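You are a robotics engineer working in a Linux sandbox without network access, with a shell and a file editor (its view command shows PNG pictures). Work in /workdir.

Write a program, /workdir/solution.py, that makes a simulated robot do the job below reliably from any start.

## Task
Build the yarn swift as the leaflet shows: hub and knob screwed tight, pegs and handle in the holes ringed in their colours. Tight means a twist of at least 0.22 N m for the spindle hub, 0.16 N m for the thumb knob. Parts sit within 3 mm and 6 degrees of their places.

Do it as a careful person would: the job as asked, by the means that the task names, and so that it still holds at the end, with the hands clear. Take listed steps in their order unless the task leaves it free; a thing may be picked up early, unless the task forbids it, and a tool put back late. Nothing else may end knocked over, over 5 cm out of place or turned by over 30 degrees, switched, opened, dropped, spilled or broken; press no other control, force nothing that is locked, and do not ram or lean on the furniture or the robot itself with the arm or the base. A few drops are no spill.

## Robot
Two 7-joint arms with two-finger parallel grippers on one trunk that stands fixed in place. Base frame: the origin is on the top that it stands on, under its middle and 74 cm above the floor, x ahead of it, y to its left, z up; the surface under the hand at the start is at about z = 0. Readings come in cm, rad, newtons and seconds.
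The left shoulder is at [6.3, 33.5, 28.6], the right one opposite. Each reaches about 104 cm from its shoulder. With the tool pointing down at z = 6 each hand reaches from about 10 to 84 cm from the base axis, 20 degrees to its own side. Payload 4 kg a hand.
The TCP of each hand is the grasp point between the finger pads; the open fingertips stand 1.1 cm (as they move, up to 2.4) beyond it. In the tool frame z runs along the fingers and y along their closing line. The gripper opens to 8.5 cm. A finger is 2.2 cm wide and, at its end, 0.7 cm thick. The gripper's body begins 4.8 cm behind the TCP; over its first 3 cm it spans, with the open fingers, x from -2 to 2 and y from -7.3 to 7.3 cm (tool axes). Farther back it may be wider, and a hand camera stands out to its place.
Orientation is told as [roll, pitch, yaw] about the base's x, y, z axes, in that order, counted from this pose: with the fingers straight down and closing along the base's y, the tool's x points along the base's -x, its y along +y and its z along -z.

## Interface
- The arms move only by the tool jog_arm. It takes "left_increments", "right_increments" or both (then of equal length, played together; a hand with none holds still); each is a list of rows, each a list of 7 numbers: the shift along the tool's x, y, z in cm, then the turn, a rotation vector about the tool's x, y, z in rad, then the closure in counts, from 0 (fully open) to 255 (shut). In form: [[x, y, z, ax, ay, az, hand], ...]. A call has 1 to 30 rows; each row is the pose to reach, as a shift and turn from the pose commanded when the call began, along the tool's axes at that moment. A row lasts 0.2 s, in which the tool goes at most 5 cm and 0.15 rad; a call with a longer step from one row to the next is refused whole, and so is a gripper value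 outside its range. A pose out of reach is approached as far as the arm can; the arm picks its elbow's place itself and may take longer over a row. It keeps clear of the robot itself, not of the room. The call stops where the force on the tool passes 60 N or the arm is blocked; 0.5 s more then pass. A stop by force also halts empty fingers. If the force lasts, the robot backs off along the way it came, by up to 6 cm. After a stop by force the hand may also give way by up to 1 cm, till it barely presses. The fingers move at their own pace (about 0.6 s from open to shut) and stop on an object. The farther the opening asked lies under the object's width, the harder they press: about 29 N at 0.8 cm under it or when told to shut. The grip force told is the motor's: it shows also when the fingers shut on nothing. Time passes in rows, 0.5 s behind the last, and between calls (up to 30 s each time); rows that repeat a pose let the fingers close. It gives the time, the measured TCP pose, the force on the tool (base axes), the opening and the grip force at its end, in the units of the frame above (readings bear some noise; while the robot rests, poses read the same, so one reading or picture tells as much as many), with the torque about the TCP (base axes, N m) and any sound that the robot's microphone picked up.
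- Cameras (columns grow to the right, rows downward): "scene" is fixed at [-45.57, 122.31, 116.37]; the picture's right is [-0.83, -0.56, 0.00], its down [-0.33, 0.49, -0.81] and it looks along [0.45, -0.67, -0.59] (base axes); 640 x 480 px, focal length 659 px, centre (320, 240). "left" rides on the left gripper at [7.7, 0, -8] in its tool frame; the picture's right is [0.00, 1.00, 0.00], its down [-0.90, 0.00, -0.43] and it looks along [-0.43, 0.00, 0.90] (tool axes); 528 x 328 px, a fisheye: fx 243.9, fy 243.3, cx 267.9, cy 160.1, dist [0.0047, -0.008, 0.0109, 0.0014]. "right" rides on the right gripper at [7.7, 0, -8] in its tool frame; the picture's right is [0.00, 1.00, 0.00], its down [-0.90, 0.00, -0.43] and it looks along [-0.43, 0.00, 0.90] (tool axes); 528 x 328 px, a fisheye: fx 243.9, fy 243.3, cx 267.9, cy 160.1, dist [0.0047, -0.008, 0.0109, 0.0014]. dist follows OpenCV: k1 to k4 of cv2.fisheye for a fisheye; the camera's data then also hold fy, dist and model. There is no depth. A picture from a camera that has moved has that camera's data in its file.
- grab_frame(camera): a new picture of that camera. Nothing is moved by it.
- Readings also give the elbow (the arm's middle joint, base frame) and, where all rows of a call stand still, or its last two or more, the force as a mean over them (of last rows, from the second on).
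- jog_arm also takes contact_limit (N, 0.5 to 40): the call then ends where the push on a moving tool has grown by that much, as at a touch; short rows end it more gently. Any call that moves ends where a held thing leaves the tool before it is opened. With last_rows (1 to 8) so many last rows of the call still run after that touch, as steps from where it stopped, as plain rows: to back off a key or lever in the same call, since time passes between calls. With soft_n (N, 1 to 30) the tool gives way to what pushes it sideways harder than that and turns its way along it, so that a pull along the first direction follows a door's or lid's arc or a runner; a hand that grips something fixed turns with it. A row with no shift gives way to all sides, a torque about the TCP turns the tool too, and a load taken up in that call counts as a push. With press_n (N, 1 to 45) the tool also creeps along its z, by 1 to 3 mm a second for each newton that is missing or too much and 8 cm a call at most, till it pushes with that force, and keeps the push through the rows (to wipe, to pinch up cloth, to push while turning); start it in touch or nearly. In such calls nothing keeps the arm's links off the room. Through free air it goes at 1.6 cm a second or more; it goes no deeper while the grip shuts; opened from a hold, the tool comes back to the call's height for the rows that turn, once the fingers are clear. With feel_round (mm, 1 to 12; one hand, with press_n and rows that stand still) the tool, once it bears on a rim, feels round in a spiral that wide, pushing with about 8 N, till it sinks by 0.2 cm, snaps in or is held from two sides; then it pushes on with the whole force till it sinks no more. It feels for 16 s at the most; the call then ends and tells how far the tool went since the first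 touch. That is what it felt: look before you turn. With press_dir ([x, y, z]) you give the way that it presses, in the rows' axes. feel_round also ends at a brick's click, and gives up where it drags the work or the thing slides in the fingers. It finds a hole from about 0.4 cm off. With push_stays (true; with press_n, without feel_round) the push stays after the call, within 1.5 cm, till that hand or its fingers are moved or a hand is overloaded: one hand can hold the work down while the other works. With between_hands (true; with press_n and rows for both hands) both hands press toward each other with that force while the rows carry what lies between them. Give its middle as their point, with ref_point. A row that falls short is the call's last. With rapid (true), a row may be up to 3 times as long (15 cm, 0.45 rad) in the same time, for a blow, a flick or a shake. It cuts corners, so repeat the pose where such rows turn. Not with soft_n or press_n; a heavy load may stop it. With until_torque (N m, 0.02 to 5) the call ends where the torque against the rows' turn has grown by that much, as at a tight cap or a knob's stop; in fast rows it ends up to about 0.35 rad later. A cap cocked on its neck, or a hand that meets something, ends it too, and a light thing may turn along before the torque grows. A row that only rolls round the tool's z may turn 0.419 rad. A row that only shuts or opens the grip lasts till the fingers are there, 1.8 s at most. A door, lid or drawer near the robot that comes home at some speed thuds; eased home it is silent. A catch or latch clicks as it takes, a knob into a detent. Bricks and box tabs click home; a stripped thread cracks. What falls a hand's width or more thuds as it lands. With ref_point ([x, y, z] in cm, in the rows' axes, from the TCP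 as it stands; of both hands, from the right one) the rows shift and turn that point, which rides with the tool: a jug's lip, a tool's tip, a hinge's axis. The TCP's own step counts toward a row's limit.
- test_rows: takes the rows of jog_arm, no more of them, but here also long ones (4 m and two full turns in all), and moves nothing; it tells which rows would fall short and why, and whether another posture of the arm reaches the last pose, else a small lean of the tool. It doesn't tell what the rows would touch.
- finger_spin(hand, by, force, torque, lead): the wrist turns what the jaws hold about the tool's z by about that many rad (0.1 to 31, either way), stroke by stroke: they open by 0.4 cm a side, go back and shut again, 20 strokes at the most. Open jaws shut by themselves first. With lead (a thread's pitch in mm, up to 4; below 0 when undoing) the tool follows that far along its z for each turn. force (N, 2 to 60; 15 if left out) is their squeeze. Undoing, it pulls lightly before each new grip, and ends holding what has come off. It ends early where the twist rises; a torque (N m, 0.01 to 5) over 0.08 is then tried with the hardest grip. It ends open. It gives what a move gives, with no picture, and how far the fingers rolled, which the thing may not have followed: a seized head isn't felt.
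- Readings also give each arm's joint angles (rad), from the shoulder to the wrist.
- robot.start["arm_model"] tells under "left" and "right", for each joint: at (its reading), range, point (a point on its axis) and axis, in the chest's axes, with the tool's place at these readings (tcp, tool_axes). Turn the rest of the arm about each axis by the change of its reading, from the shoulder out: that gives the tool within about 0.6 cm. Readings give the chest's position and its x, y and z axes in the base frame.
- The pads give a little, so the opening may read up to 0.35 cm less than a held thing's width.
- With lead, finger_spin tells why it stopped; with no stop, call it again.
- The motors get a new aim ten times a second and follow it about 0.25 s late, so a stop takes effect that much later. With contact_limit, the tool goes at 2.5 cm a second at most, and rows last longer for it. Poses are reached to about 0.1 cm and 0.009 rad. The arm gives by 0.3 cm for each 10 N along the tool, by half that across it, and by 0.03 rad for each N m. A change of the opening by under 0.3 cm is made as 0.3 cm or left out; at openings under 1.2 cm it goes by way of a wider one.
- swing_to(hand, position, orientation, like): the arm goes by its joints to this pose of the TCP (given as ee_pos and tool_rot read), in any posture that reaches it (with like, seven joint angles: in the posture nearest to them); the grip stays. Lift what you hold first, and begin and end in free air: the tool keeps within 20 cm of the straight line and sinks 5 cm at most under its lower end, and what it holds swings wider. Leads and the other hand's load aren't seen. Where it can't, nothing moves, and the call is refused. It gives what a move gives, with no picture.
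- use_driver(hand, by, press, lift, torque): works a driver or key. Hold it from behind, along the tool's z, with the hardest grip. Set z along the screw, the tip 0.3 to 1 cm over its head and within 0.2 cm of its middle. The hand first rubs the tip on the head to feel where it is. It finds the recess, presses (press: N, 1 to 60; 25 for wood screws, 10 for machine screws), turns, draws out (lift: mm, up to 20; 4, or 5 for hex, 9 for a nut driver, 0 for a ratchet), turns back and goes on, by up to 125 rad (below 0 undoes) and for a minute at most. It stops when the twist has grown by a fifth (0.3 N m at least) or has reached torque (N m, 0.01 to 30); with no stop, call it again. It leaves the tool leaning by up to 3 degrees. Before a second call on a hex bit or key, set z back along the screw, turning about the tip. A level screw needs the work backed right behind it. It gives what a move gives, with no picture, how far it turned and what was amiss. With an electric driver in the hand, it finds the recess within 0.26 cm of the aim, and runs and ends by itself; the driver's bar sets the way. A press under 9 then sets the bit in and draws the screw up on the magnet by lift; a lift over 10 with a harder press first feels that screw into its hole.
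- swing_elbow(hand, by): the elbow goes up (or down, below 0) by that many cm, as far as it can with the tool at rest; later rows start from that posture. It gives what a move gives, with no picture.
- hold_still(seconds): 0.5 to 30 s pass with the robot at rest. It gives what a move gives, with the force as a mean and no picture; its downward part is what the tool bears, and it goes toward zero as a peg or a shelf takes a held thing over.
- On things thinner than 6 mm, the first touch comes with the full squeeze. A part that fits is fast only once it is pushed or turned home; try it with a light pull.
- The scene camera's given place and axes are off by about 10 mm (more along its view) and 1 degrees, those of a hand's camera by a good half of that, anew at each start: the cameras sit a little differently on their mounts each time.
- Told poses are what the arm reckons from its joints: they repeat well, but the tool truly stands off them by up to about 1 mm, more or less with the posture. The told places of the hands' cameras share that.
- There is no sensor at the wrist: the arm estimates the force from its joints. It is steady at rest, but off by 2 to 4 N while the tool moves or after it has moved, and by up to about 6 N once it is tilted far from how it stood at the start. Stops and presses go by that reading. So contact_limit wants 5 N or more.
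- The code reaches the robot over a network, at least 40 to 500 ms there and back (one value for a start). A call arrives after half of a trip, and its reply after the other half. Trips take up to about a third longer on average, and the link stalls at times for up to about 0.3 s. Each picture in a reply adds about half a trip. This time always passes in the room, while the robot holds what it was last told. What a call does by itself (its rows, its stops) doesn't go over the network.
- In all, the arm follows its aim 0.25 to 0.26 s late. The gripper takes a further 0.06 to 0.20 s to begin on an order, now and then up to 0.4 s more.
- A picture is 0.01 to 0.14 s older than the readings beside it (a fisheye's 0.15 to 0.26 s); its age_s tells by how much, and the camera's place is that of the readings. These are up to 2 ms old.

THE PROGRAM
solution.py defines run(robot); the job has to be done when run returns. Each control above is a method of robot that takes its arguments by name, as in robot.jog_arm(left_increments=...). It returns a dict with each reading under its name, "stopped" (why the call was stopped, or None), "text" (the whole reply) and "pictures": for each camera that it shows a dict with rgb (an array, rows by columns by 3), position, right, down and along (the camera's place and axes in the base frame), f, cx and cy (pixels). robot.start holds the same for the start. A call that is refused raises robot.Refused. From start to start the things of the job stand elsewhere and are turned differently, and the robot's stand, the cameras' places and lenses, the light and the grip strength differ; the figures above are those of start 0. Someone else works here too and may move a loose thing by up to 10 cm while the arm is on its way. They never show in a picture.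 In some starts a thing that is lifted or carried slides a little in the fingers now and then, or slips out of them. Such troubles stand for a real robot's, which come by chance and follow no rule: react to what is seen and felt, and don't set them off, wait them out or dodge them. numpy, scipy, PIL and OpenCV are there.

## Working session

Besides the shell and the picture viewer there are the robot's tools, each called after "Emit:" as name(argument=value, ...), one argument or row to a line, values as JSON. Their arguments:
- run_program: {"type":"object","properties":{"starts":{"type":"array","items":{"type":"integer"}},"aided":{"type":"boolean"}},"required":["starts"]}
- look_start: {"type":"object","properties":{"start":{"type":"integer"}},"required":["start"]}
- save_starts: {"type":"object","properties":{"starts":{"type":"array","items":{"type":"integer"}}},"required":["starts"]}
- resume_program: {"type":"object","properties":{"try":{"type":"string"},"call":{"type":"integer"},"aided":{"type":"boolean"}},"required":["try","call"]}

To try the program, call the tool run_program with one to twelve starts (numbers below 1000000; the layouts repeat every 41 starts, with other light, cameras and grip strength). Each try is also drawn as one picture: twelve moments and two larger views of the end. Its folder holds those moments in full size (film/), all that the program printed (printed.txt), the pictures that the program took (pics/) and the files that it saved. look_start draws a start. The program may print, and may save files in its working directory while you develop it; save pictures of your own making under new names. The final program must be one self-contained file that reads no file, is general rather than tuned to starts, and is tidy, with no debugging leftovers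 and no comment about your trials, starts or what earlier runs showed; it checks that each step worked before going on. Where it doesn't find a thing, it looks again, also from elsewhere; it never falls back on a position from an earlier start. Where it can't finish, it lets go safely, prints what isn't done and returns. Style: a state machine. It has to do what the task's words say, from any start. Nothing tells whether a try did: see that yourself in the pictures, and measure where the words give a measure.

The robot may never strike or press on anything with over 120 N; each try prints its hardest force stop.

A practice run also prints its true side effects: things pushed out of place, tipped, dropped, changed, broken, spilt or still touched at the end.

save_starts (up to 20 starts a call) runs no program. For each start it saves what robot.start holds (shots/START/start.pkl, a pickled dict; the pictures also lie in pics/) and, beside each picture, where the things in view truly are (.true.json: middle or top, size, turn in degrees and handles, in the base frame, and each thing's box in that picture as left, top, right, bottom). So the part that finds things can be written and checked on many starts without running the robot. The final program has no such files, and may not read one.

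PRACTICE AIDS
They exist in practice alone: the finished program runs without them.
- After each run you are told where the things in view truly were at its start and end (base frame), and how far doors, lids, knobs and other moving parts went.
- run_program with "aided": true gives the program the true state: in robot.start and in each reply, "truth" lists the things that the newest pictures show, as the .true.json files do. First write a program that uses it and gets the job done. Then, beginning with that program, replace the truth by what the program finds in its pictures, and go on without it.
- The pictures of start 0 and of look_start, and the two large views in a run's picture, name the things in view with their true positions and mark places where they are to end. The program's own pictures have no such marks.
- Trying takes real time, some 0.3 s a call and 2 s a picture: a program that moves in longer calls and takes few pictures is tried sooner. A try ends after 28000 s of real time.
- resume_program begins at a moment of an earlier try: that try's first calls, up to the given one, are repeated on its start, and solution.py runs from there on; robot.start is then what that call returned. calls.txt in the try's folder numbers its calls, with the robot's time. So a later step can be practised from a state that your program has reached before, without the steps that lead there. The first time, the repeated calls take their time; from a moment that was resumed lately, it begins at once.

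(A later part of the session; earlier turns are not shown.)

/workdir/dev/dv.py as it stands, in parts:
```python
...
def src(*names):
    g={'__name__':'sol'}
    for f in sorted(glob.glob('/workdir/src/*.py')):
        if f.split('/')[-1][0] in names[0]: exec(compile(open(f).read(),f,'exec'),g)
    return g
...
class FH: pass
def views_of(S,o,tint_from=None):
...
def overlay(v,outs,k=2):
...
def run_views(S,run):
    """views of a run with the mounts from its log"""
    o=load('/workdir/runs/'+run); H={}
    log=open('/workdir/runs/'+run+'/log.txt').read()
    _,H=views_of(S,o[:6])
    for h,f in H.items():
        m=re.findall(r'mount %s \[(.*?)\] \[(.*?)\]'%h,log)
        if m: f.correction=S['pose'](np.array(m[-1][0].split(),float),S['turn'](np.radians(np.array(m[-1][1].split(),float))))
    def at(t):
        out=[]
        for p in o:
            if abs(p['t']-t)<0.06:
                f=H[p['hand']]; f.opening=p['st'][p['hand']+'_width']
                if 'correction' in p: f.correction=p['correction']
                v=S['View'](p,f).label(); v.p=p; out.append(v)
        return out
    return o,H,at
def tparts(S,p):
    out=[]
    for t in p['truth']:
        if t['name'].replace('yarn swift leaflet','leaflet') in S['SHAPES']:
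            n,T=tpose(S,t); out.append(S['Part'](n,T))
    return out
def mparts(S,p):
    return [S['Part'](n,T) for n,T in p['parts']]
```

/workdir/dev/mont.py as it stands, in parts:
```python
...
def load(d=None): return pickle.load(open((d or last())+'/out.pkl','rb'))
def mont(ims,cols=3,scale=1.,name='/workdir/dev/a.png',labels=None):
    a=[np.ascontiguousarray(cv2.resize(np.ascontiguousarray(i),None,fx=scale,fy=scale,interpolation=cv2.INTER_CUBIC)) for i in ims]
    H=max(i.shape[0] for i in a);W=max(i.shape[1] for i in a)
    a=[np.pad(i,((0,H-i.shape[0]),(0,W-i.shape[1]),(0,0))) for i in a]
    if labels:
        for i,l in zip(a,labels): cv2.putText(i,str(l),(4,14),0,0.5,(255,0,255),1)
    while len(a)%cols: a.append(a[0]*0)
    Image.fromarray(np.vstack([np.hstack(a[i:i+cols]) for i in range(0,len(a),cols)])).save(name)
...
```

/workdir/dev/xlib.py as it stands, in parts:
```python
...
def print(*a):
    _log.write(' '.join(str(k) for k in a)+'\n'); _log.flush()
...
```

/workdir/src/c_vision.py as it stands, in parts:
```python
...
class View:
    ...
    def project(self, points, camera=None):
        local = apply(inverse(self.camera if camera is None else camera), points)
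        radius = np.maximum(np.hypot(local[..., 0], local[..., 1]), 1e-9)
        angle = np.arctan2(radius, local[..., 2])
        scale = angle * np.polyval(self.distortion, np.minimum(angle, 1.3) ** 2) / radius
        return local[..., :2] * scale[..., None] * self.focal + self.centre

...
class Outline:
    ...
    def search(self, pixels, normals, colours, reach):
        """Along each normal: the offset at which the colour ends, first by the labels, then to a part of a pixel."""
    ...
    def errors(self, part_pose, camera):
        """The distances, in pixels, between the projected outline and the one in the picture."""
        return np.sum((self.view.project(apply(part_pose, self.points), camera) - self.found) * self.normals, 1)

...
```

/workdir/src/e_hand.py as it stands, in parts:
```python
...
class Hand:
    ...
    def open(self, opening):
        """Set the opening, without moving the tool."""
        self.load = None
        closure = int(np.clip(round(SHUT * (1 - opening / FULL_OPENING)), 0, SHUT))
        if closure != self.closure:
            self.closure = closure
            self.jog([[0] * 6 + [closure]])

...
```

View /workdir/runs/027_start3/film.png

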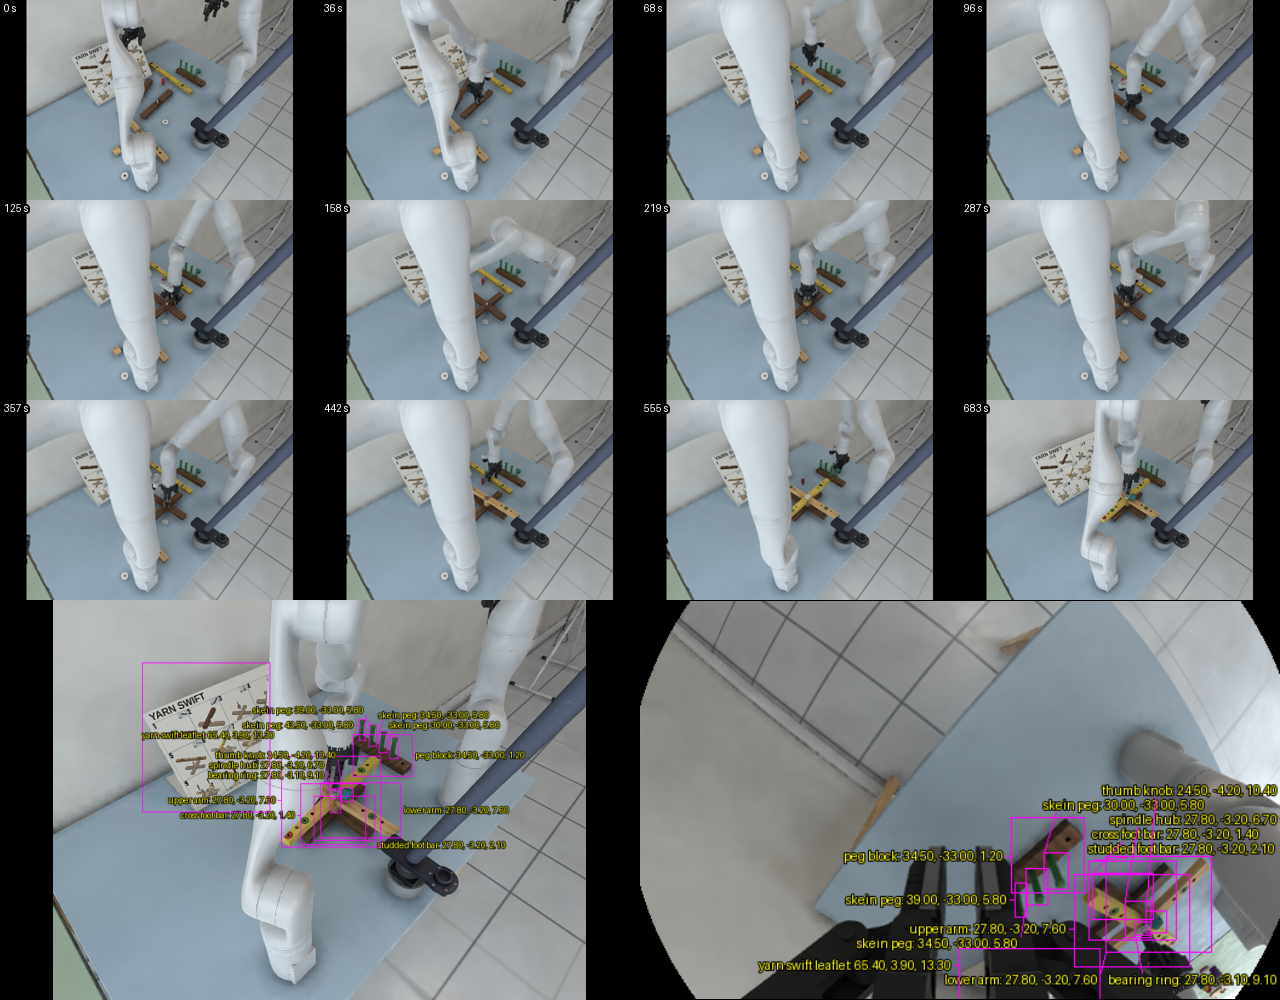

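```bash
cd /workdir/dev; cat v1.py; cat mont.py | head -40; python3 v1.py 027_start3 knob 526.7 548.7 564.9 567.5
```

```text
from dv import *
S=src('abcdefg'); o,H,at=run_views(S,sys.argv[1]); ims=[]
for t in map(float,sys.argv[3:]):
  for v in at(t):
    P=mparts(S,v.p) if 'parts' in v.p else tparts(S,v.p)
    outs=[S['Outline'](v,p,[q for q in P if q is not p],0.3) for p in P if sys.argv[2] in p.name]
    print(t,[(o_.part.name,len(o_.sought),len(o_.points),len(o_.matched())) for o_ in outs])
    ims+=[overlay(v,outs),cv2.resize(COL[v.labels],None,fx=2,fy=2,interpolation=0)]
mont(ims,2,0.75)
import pickle,sys,glob,numpy as np,cv2
from PIL import Image
def last(k=1): return sorted(glob.glob('/workdir/runs/*'))[-k]
def load(d=None): return pickle.load(open((d or last())+'/out.pkl','rb'))
def mont(ims,cols=3,scale=1.,name='/workdir/dev/a.png',labels=None):
    a=[np.ascontiguousarray(cv2.resize(np.ascontiguousarray(i),None,fx=scale,fy=scale,interpolation=cv2.INTER_CUBIC)) for i in ims]
    H=max(i.shape[0] for i in a);W=max(i.shape[1] for i in a)
    a=[np.pad(i,((0,H-i.shape[0]),(0,W-i.shape[1]),(0,0))) for i in a]
    if labels:
        for i,l in zip(a,labels): cv2.putText(i,str(l),(4,14),0,0.5,(255,0,255),1)
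    while len(a)%cols: a.append(a[0]*0)
    Image.fromarray(np.vstack([np.hstack(a[i:i+cols]) for i in range(0,len(a),cols)])).save(name)
if __name__=='__main__':
    o=load(); idx=[int(k) for k in sys.argv[3:]] or range(len(o))
    mont([o[k]['rgb'] for k in idx],int(sys.argv[1]),float(sys.argv[2]),labels=[f"{k} {o[k].get('tag','')}" for k in idx])
526.7 [('thumb knob', 66, 66, 15)]
548.7 [('thumb knob', 67, 66, 26)]
564.9 [('thumb knob', 47, 47, 13)]
567.5 [('thumb knob', 44, 44, 42)]
```

```bash
cd /workdir/dev; cat > v2.py <<'E'
from dv import *
S=src('abcdefg'); o,H,at=run_views(S,sys.argv[1]); ims=[]
for t in map(float,sys.argv[3:]):
  for v in at(t):
    P=mparts(S,v.p); TP=[p for p in tparts(S,v.p) if sys.argv[2] in p.name]
    print([t_ for t_ in v.p['truth'] if sys.argv[2] in t_['name']])
    p=TP[0]; c=v.project(p.middle).astype(int); k=5; r=50
    outs=[S['Outline'](v,p,[q for q in P if q.name!=p.name],0.3)]
    x0,y0=np.clip(c[0]-r,0,528-2*r),np.clip(c[1]-r,0,328-2*r)
    ims+=[cv2.resize(v.rgb.astype(np.uint8),None,fx=k,fy=k,interpolation=cv2.INTER_CUBIC)[y0*k:(y0+2*r)*k,x0*k:(x0+2*r)*k],overlay(v,outs,k)[y0*k:(y0+2*r)*k,x0*k:(x0+2*r)*k]]
mont(ims,4,0.75)
E
python3 v2.py 027_start3 knob 526.7 548.7 564.9 567.5 648.7 662.7 | cut -c1-300
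```

```text
[{'name': 'thumb knob', 'centre': [34.4, -42.1, 1.2], 'size': [3.4, 3.4, 2.3], 'yaw': -72.0, 'tilt': 0, 'foot_top_z': [0.0, 2.3]}]
[{'name': 'thumb knob', 'centre': [34.4, -42.1, 1.2], 'size': [3.4, 3.4, 2.3], 'yaw': -72.0, 'tilt': 0, 'foot_top_z': [0.0, 2.3]}]
[{'name': 'thumb knob', 'centre': [27.6, -3.1, 14.3], 'size': [3.4, 3.4, 2.3], 'yaw': 35.0, 'tilt': 0, 'foot_top_z': [13.1, 15.4]}]
[{'name': 'thumb knob', 'centre': [27.5, -2.5, 13.2], 'size': [3.4, 3.4, 2.3], 'yaw': 35.0, 'tilt': 8, 'foot_top_z': [11.7, 14.6]}]Traceback (most recent call last):
  File "/workdir/dev/v2.py", line 4, in <module>
    for v in at(t):
             ~~^^^
  File "/workdir/dev/dv.py", line 66, in at
    f=H[p['hand']]; f.opening=p['st'][p['hand']+'_width']
      ~^^^^^^^^^^^
KeyError: 'left'
```

View /workdir/dev/a.png

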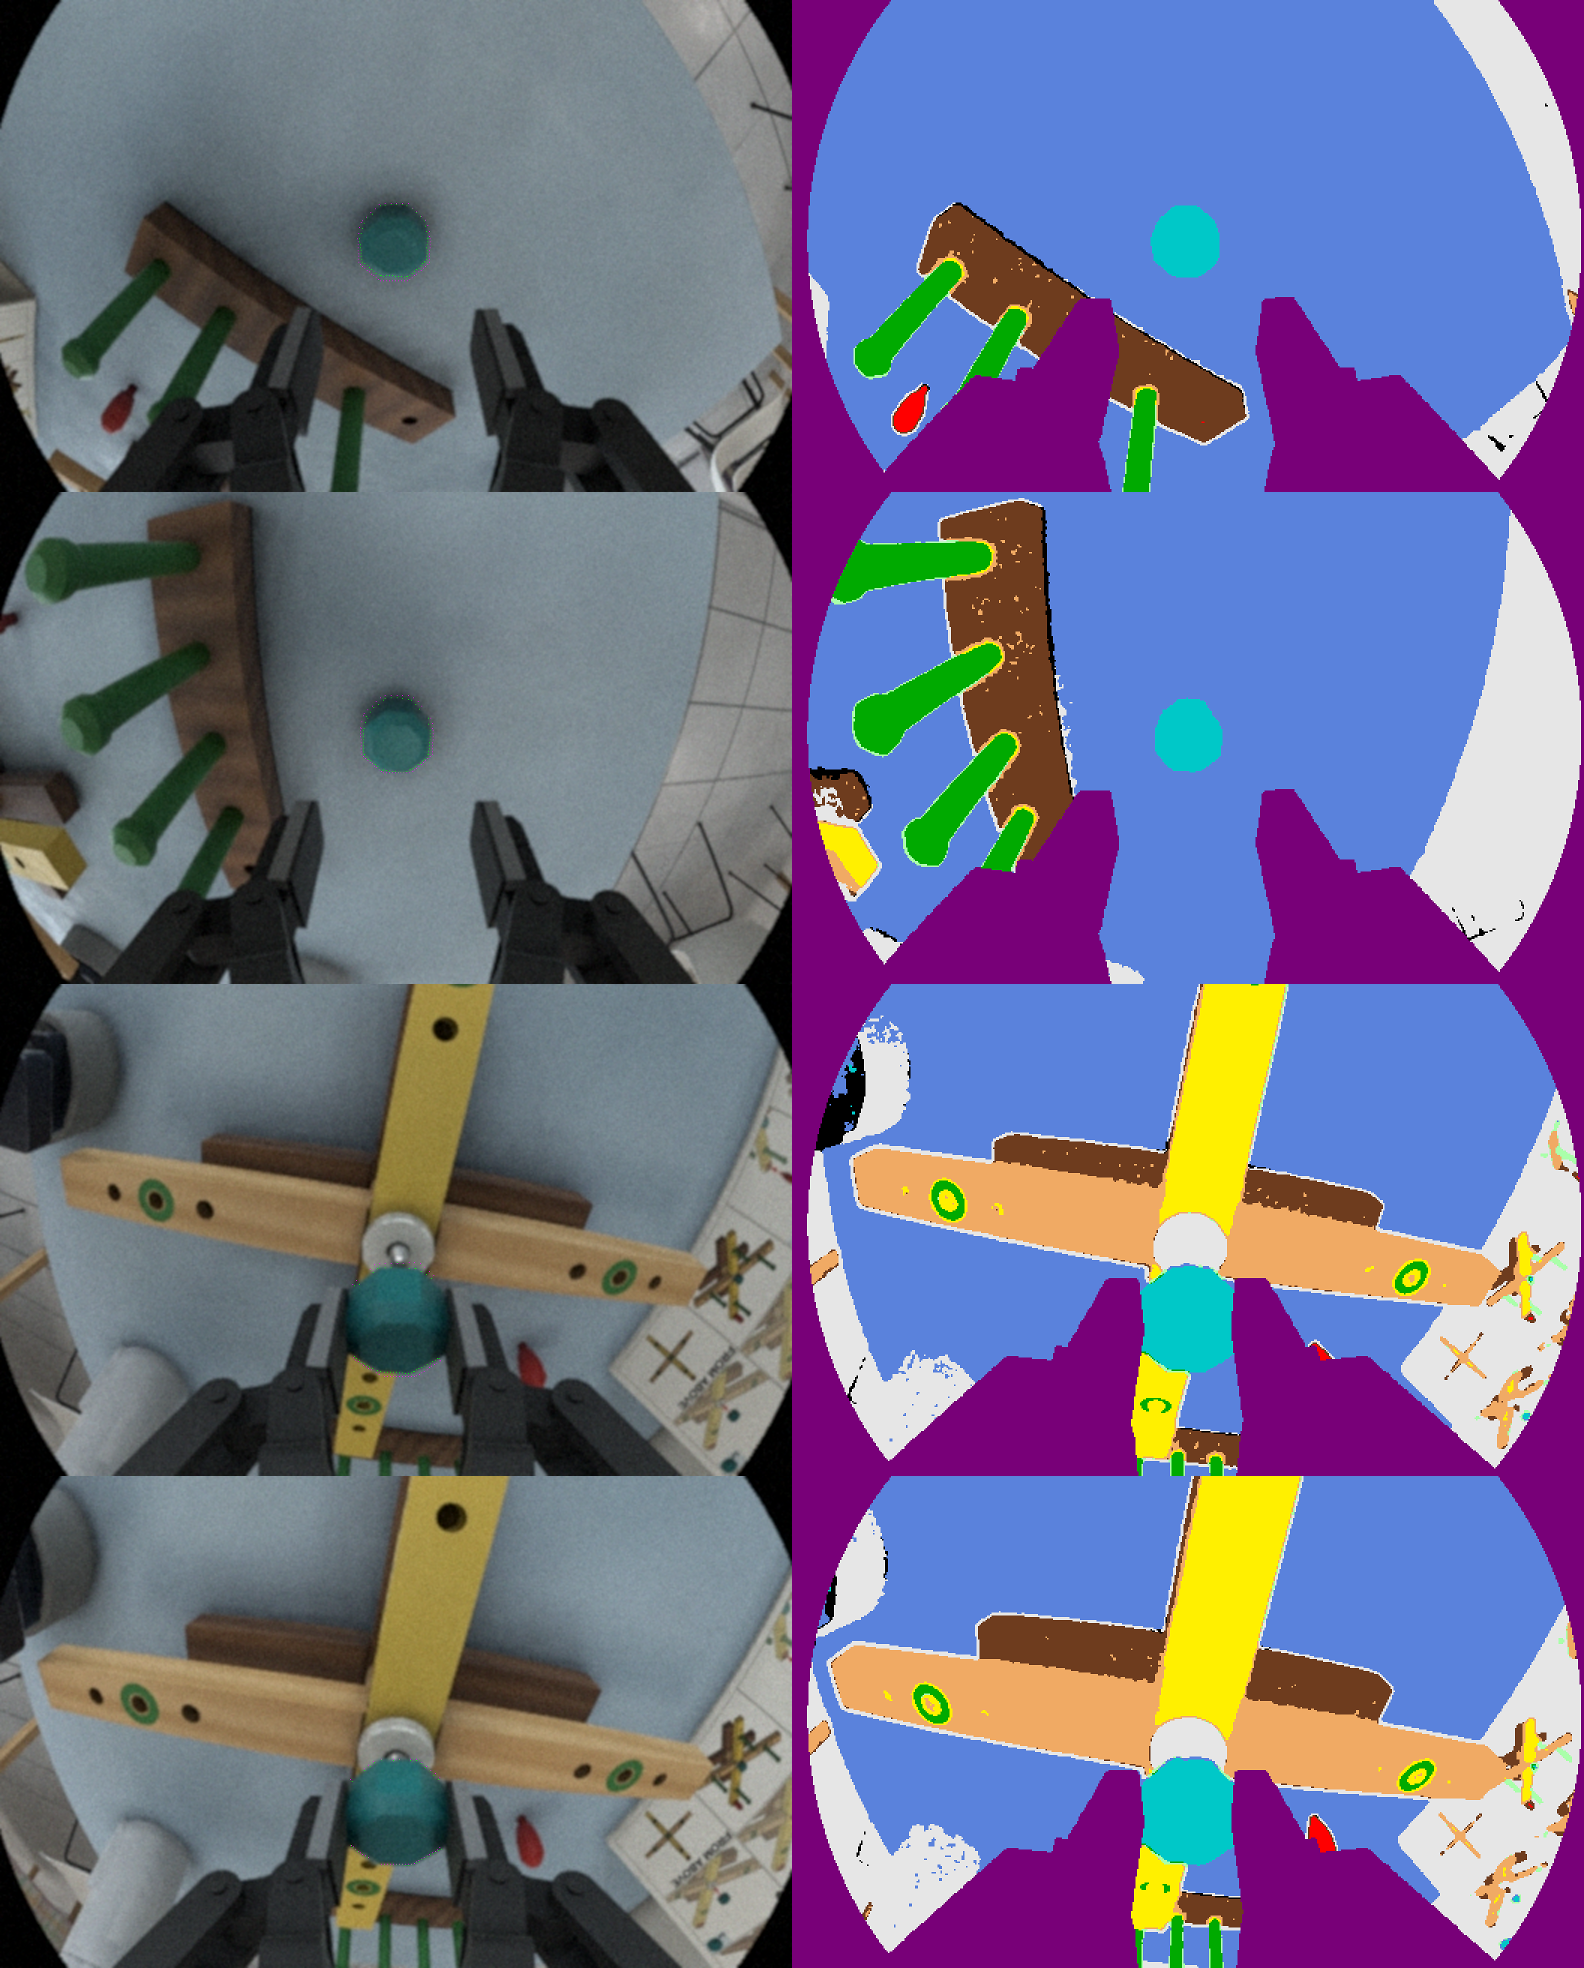

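```bash
cd /workdir/dev; python3 - <<'E'
import re
s=open('dv.py').read()
s=s.replace("""    _,H=views_of(S,o[:6])
""","""    m=re.search(r'/workdir/runs/(\\w+)/state_',log); first=o
    while m:
        first=load('/workdir/runs/'+m.group(1)); m=re.search(r'/workdir/runs/(\\w+)/state_',open('/workdir/runs/'+m.group(1)+'/log.txt').read())
    _,H=views_of(S,first[:6])
""")
open('dv.py','w').write(s)
E
python3 v2.py 027_start3 knob 526.7 548.7 564.9 567.5 648.7 662.7 | cut -c1-300
```

```text
[{'name': 'thumb knob', 'centre': [34.4, -42.1, 1.2], 'size': [3.4, 3.4, 2.3], 'yaw': -72.0, 'tilt': 0, 'foot_top_z': [0.0, 2.3]}]
[{'name': 'thumb knob', 'centre': [34.4, -42.1, 1.2], 'size': [3.4, 3.4, 2.3], 'yaw': -72.0, 'tilt': 0, 'foot_top_z': [0.0, 2.3]}]
[{'name': 'thumb knob', 'centre': [27.6, -3.1, 14.3], 'size': [3.4, 3.4, 2.3], 'yaw': 35.0, 'tilt': 0, 'foot_top_z': [13.1, 15.4]}]
[{'name': 'thumb knob', 'centre': [27.5, -2.5, 13.2], 'size': [3.4, 3.4, 2.3], 'yaw': 35.0, 'tilt': 8, 'foot_top_z': [11.7, 14.6]}]
[{'name': 'thumb knob', 'centre': [27.8, -9.4, 9.8], 'size': [3.4, 3.4, 2.3], 'yaw': 147.0, 'tilt': 180, 'foot_top_z': [8.7, 11.0]}]
[{'name': 'thumb knob', 'centre': [27.9, -3.2, 14.4], 'size': [3.4, 3.4, 2.3], 'yaw': -125.0, 'tilt': 177, 'foot_top_z': [13.2, 15.7]}]
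```

View /workdir/dev/a.png

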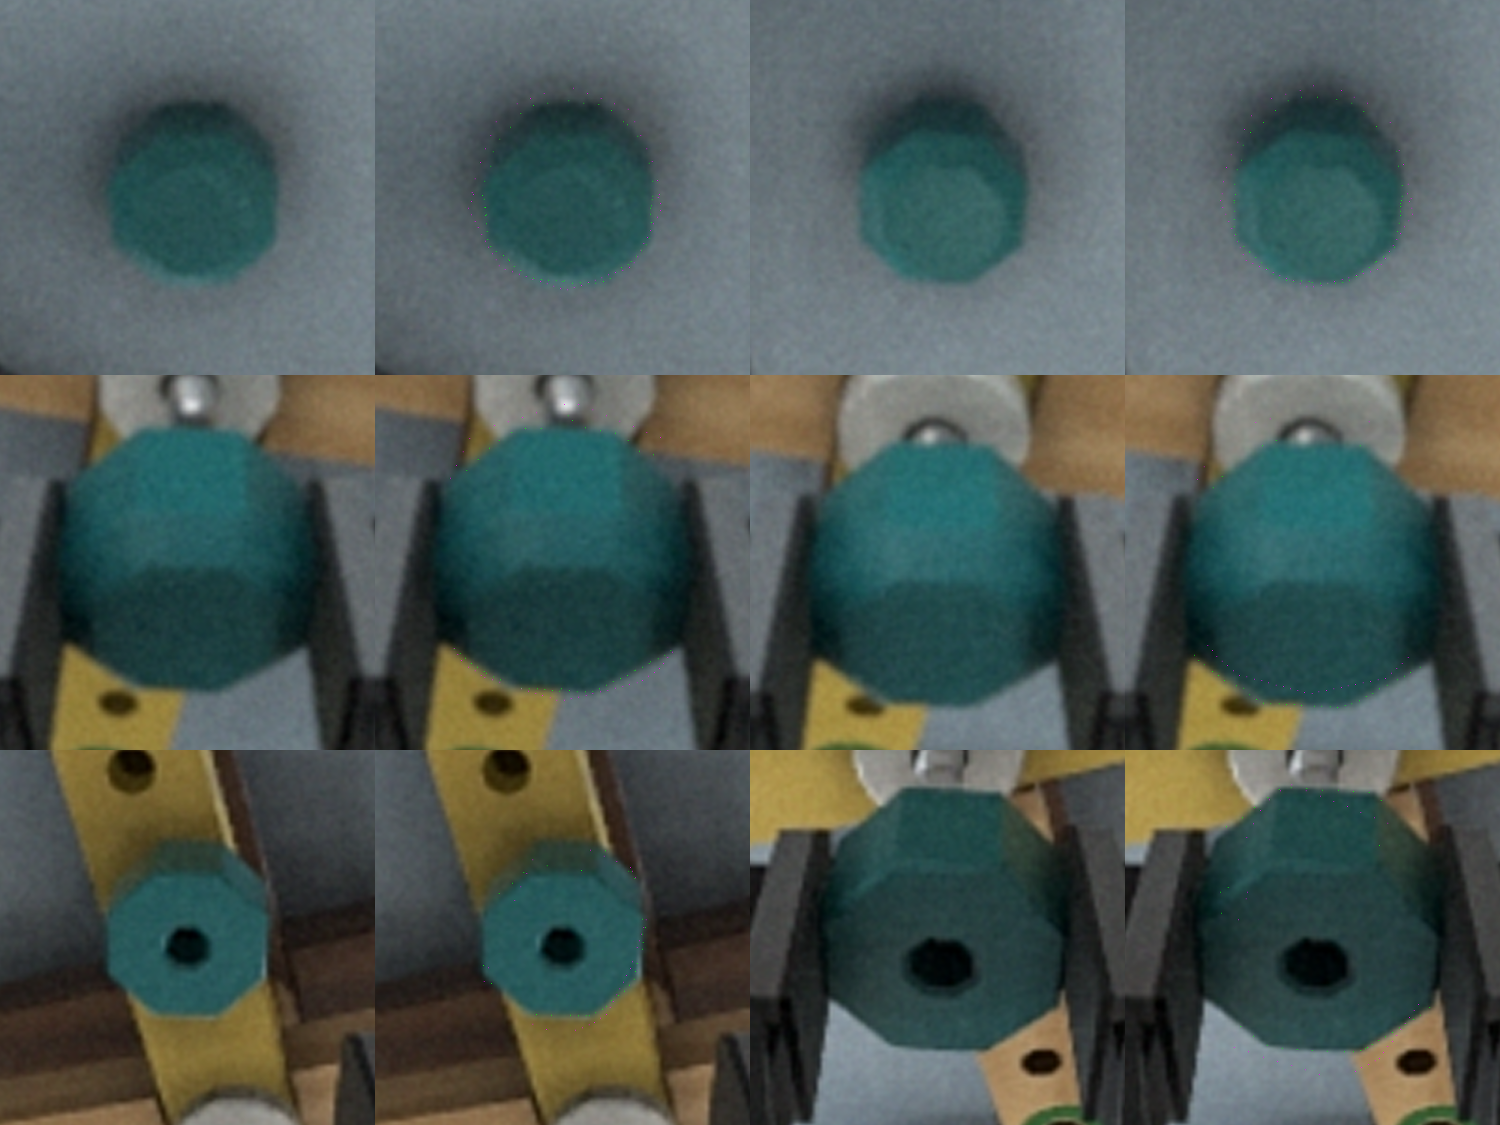

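```bash
cd /workdir/dev; cat > t11.py <<'E'
from dv import *
S=src('abcdefg'); o,H,at=run_views(S,'027_start3')
from scipy.optimize import minimize
V=[v for t in (526.7,548.7,564.9,567.5,648.7,662.7) for v in at(t)]
def ev(r0,h1,r1,c,verbose=False):
    S['SHAPES']['thumb knob']=S['Shape'](S['turned']([(0,r0-c),(c+1e-3,r0),(h1,r0),(2.3,r1)],S['TEAL'],sides=8),True)
    tot=0
    for v in V:
        P=[q for q in mparts(S,v.p) if 'knob' not in q.name]; t=[t for t in v.p['truth'] if 'knob' in t['name']][0]
        R=S['turn']([0,0,np.radians(t['yaw'])])
        if t['tilt']>90: R=R@S['turn']([np.pi,0,0])
        if t['tilt']==8 or t['tilt']==177: continue
        best=None
        for dy in (0,np.pi/8):
            R2=S['turn']([0,0,dy])@R
            z=np.mean(t['foot_top_z']); p=S['Part']('thumb knob',S['pose'](np.r_[t['centre'][:2],z]-R2@(0,0,1.15),R2))
            g=[([p],S['pose'](p.middle),(0.15,0.15,0.03,0,0,0.2))]
            outs=S['adjust'](lambda r:[S['Outline'](v,p,P,r)],g,(0.4,0.2))
            e=outs[0].errors(p.pose,v.camera); s=np.sqrt(np.mean(np.minimum(e**2,9)))
            if best is None or s<best[0]: best=(s,p.middle-t['centre'],dy,e.mean())
        tot+=best[0]
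        if verbose: print(best)
    return tot
print(ev(1.84,1.8,1.4,0,True))
r=minimize(lambda x:ev(*x,0),[1.8,1.5,1.25],method='Nelder-Mead',options=dict(maxfev=60,initial_simplex=np.array([1.8,1.5,1.25])+np.r_[np.zeros((1,3)),np.diag([.06,.2,.1])]))
print(r.x,r.fun); ev(*r.x,0,True); print(ev(*r.x,0.1,True))
E
timeout 300 python3 t11.py
cat > t12.py <<'E'
from dv import *
S=src('abcdefg'); o,H,at=run_views(S,'027_start3')
for t in (454.0,470.2,499.2,511.9,600.2):
  for v in at(t):
    P=mparts(S,v.p); print(t,[(p.name[:5],np.round(S['likeness'](p,[v],P),2).tolist()) for p in P if p.name in S['BARS']])
E
timeout 100 python3 t12.py; python3 v1.py 027_start3 bar 454.0 470.2 511.9
```

```text
(np.float64(1.7003714624306696), array([-0.07, -0.04, -0.07]), 0.39269908169872414, np.float64(1.4931434746330858))
(np.float64(1.6096620032400568), array([-0.04, -0.04, -0.06]), 0.39269908169872414, np.float64(1.3700781514749787))
(np.float64(1.666725661029754), array([-0.01,  0.02, -0.06]), 0, np.float64(1.3037779696474123))
(np.float64(1.433619301622833), array([ 0.01, -0.21,  0.04]), 0.39269908169872414, np.float64(0.993956796836104))
6.410378428323313
[1.68 1.87 1.18] 2.3909249787678597
(np.float64(0.36814649343951167), array([-0.1 ,  0.02, -0.05]), 0.39269908169872414, np.float64(0.03213444592058799))
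(np.float64(0.40208729643282703), array([-0.09, -0.01, -0.05]), 0.39269908169872414, np.float64(0.06196924865188456))
(np.float64(0.7414527544839971), array([-0.03, -0.11, -0.05]), 0.39269908169872414, np.float64(0.0632118432696459))
(np.float64(0.879238434411524), array([ 0.04, -0.13,  0.05]), 0.39269908169872414, np.float64(0.4593890099129956))
(np.float64(0.357321888671912), array([-0.09,  0.  , -0.05]), 0.39269908169872414, np.float64(-0.07269324128723852))
(np.float64(0.4635549134451295), array([-0.08, -0.  , -0.05]), 0.39269908169872414, np.float64(-0.021811135991554074))
(np.float64(0.7859829348367896), array([-0.04, -0.08, -0.04]), 0.39269908169872414, np.float64(-0.3091097244164496))
(np.float64(0.93730586097487), array([ 0.05, -0.09,  0.05]), 0.39269908169872414, np.float64(0.2764701894540622))
2.5441655979287012
454.0 [('upper', [0.94, 0.42]), ('studd', [0.17, 0.29]), ('cross', [0.0, 0.0]), ('lower', [0.9, 0.84])]
470.2 [('upper', [0.95, 0.45]), ('studd', [0.2, 0.15]), ('cross', [0.0, 0.0]), ('lower', [0.86, 0.84])]
499.2 [('studd', [0.84, 0.77]), ('cross', [0.0, 0.0]), ('lower', [0.89, 0.84]), ('upper', [0.59, 0.2])]
511.9 [('studd', [0.85, 0.77]), ('cross', [0.0, 0.0]), ('lower', [0.92, 0.84]), ('upper', [0.41, 0.27])]
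600.2 [('studd', [0.78, 0.15]), ('cross', [0.1, 0.29]), ('lower', [0.87, 0.85]), ('upper', [0.84, 0.86])]
454.0 [('studded foot bar', 57, 54, 22), ('cross foot bar', 0, 0, 0)]
470.2 [('studded foot bar', 62, 61, 17), ('cross foot bar', 0, 0, 0)]
511.9 [('studded foot bar', 60, 56, 37), ('cross foot bar', 0, 0, 0)]
```

View /workdir/dev/a.png

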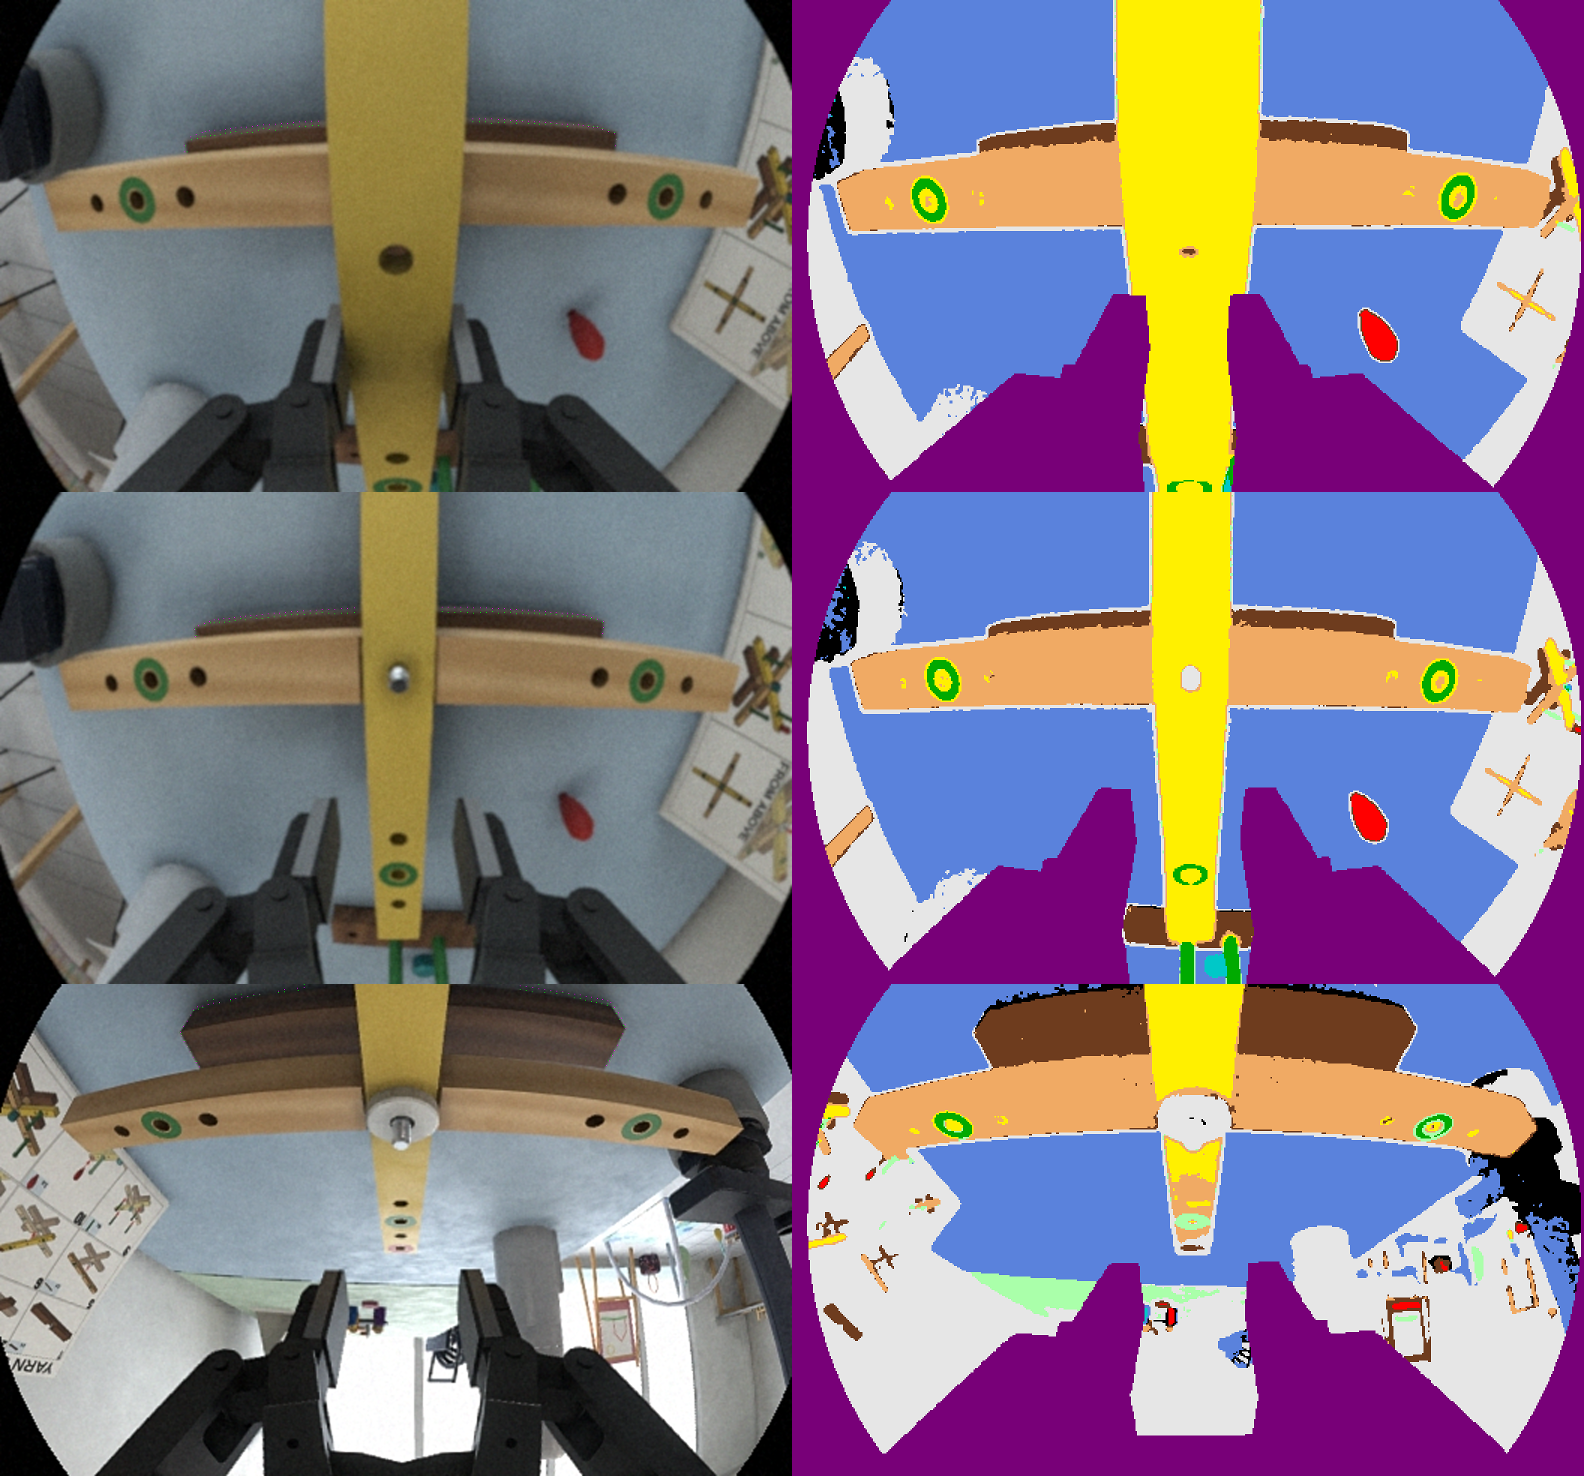

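```bash
cd /workdir/dev; cat > t11.py <<'E'
from dv import *
S=src('abcdefg'); o,H,at=run_views(S,'027_start3')
from scipy.optimize import minimize
V=[v for t in (526.7,548.7,564.9,648.7,662.7) for v in at(t)]
def ev(r0,h1,h2,r2,r1,verbose=False):
    S['SHAPES']['thumb knob']=S['Shape'](S['turned']([(0,r0),(h1,r0),(h2,r2),(2.3,r1)],S['TEAL'],sides=8),True)
    tot=0
    for v in V:
        P=[q for q in mparts(S,v.p) if 'knob' not in q.name]; t=[t for t in v.p['truth'] if 'knob' in t['name']][0]
        R=S['turn']([0,0,np.radians(t['yaw'])+np.pi/8])
        if t['tilt']>90: R=R@S['turn']([np.pi,0,0])
        z=np.mean(t['foot_top_z']); p=S['Part']('thumb knob',S['pose'](np.r_[t['centre'][:2],z]-R@(0,0,1.15),R))
        a=0.05*(t['tilt']==177)
        g=[([p],S['pose'](p.middle),(0.15,0.15,0.03,a,a,0.2))]
        outs=S['adjust'](lambda r:[S['Outline'](v,p,P,r)],g,(0.4,0.2))
        e=outs[0].errors(p.pose,v.camera); s=np.sqrt(np.mean(np.minimum(e**2,9)))
        tot+=s
        if verbose: print(round(s,2),p.middle-t['centre'],e.mean().round(2),len(e))
    return tot
x0=np.array([1.69,1.5,1.95,1.55,1.2])
r=minimize(lambda x:ev(*x),x0,method='Nelder-Mead',options=dict(maxfev=120,initial_simplex=x0+np.r_[np.zeros((1,5)),np.diag([.03,.2,.1,.1,.1])]))
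print(r.x,r.fun); ev(*r.x,True)
for x in [(1.69,1.8,2.05,1.445,1.2),(1.7,1.7,2.0,1.45,1.2),(1.7,1.9,2.1,1.45,1.2),(1.7,1.8,2.05,1.475,1.25)]: print(x,ev(*x,True))
E
timeout 300 python3 t11.py
```

```text
[1.68 1.85 1.93 1.55 1.18] 2.7482041423461747
0.37 [-0.11  0.02 -0.05] -0.05 79
0.42 [-0.1  -0.   -0.05] -0.02 80
0.74 [-0.02 -0.12 -0.05] -0.15 76
0.92 [ 0.05 -0.13  0.05] 0.44 58
0.3 [ 0.11 -0.09  0.04] 0.17 59
0.36 [-0.12  0.03 -0.05] -0.06 79
0.44 [-0.11 -0.   -0.05] -0.03 79
0.85 [-0.03 -0.15 -0.04] -0.23 72
1.11 [ 0.03 -0.12  0.05] 0.56 58
0.37 [ 0.13 -0.09  0.04] 0.13 60
(1.69, 1.8, 2.05, 1.445, 1.2) 3.144962901148648
0.42 [-0.14  0.06 -0.04] -0.22 88
0.58 [-0.16 -0.   -0.04] -0.2 88
0.96 [-0.03 -0.15 -0.05] -0.25 64
1.12 [ 0.04 -0.14  0.05] 0.61 56
0.35 [ 0.16 -0.1   0.05] 0.01 60
(1.7, 1.7, 2.0, 1.45, 1.2) 3.4363762883084075
0.48 [-0.1   0.01 -0.05] 0.29 81
0.46 [-0.08 -0.   -0.05] 0.32 81
0.84 [-0.03 -0.1  -0.06] 0.4 74
1.08 [ 0.05 -0.13  0.05] 0.67 55
0.62 [ 0.08 -0.08  0.04] 0.45 61
(1.7, 1.9, 2.1, 1.45, 1.2) 3.4743608342456938
0.36 [-0.12  0.04 -0.05] 0.02 88
0.48 [-0.12 -0.   -0.05] 0.04 88
0.95 [-0.03 -0.14 -0.05] 0.12 68
1.14 [ 0.03 -0.13  0.05] 0.65 59
0.39 [ 0.12 -0.09  0.04] 0.22 61
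(1.7, 1.8, 2.05, 1.475, 1.25) 3.324333652533832
```

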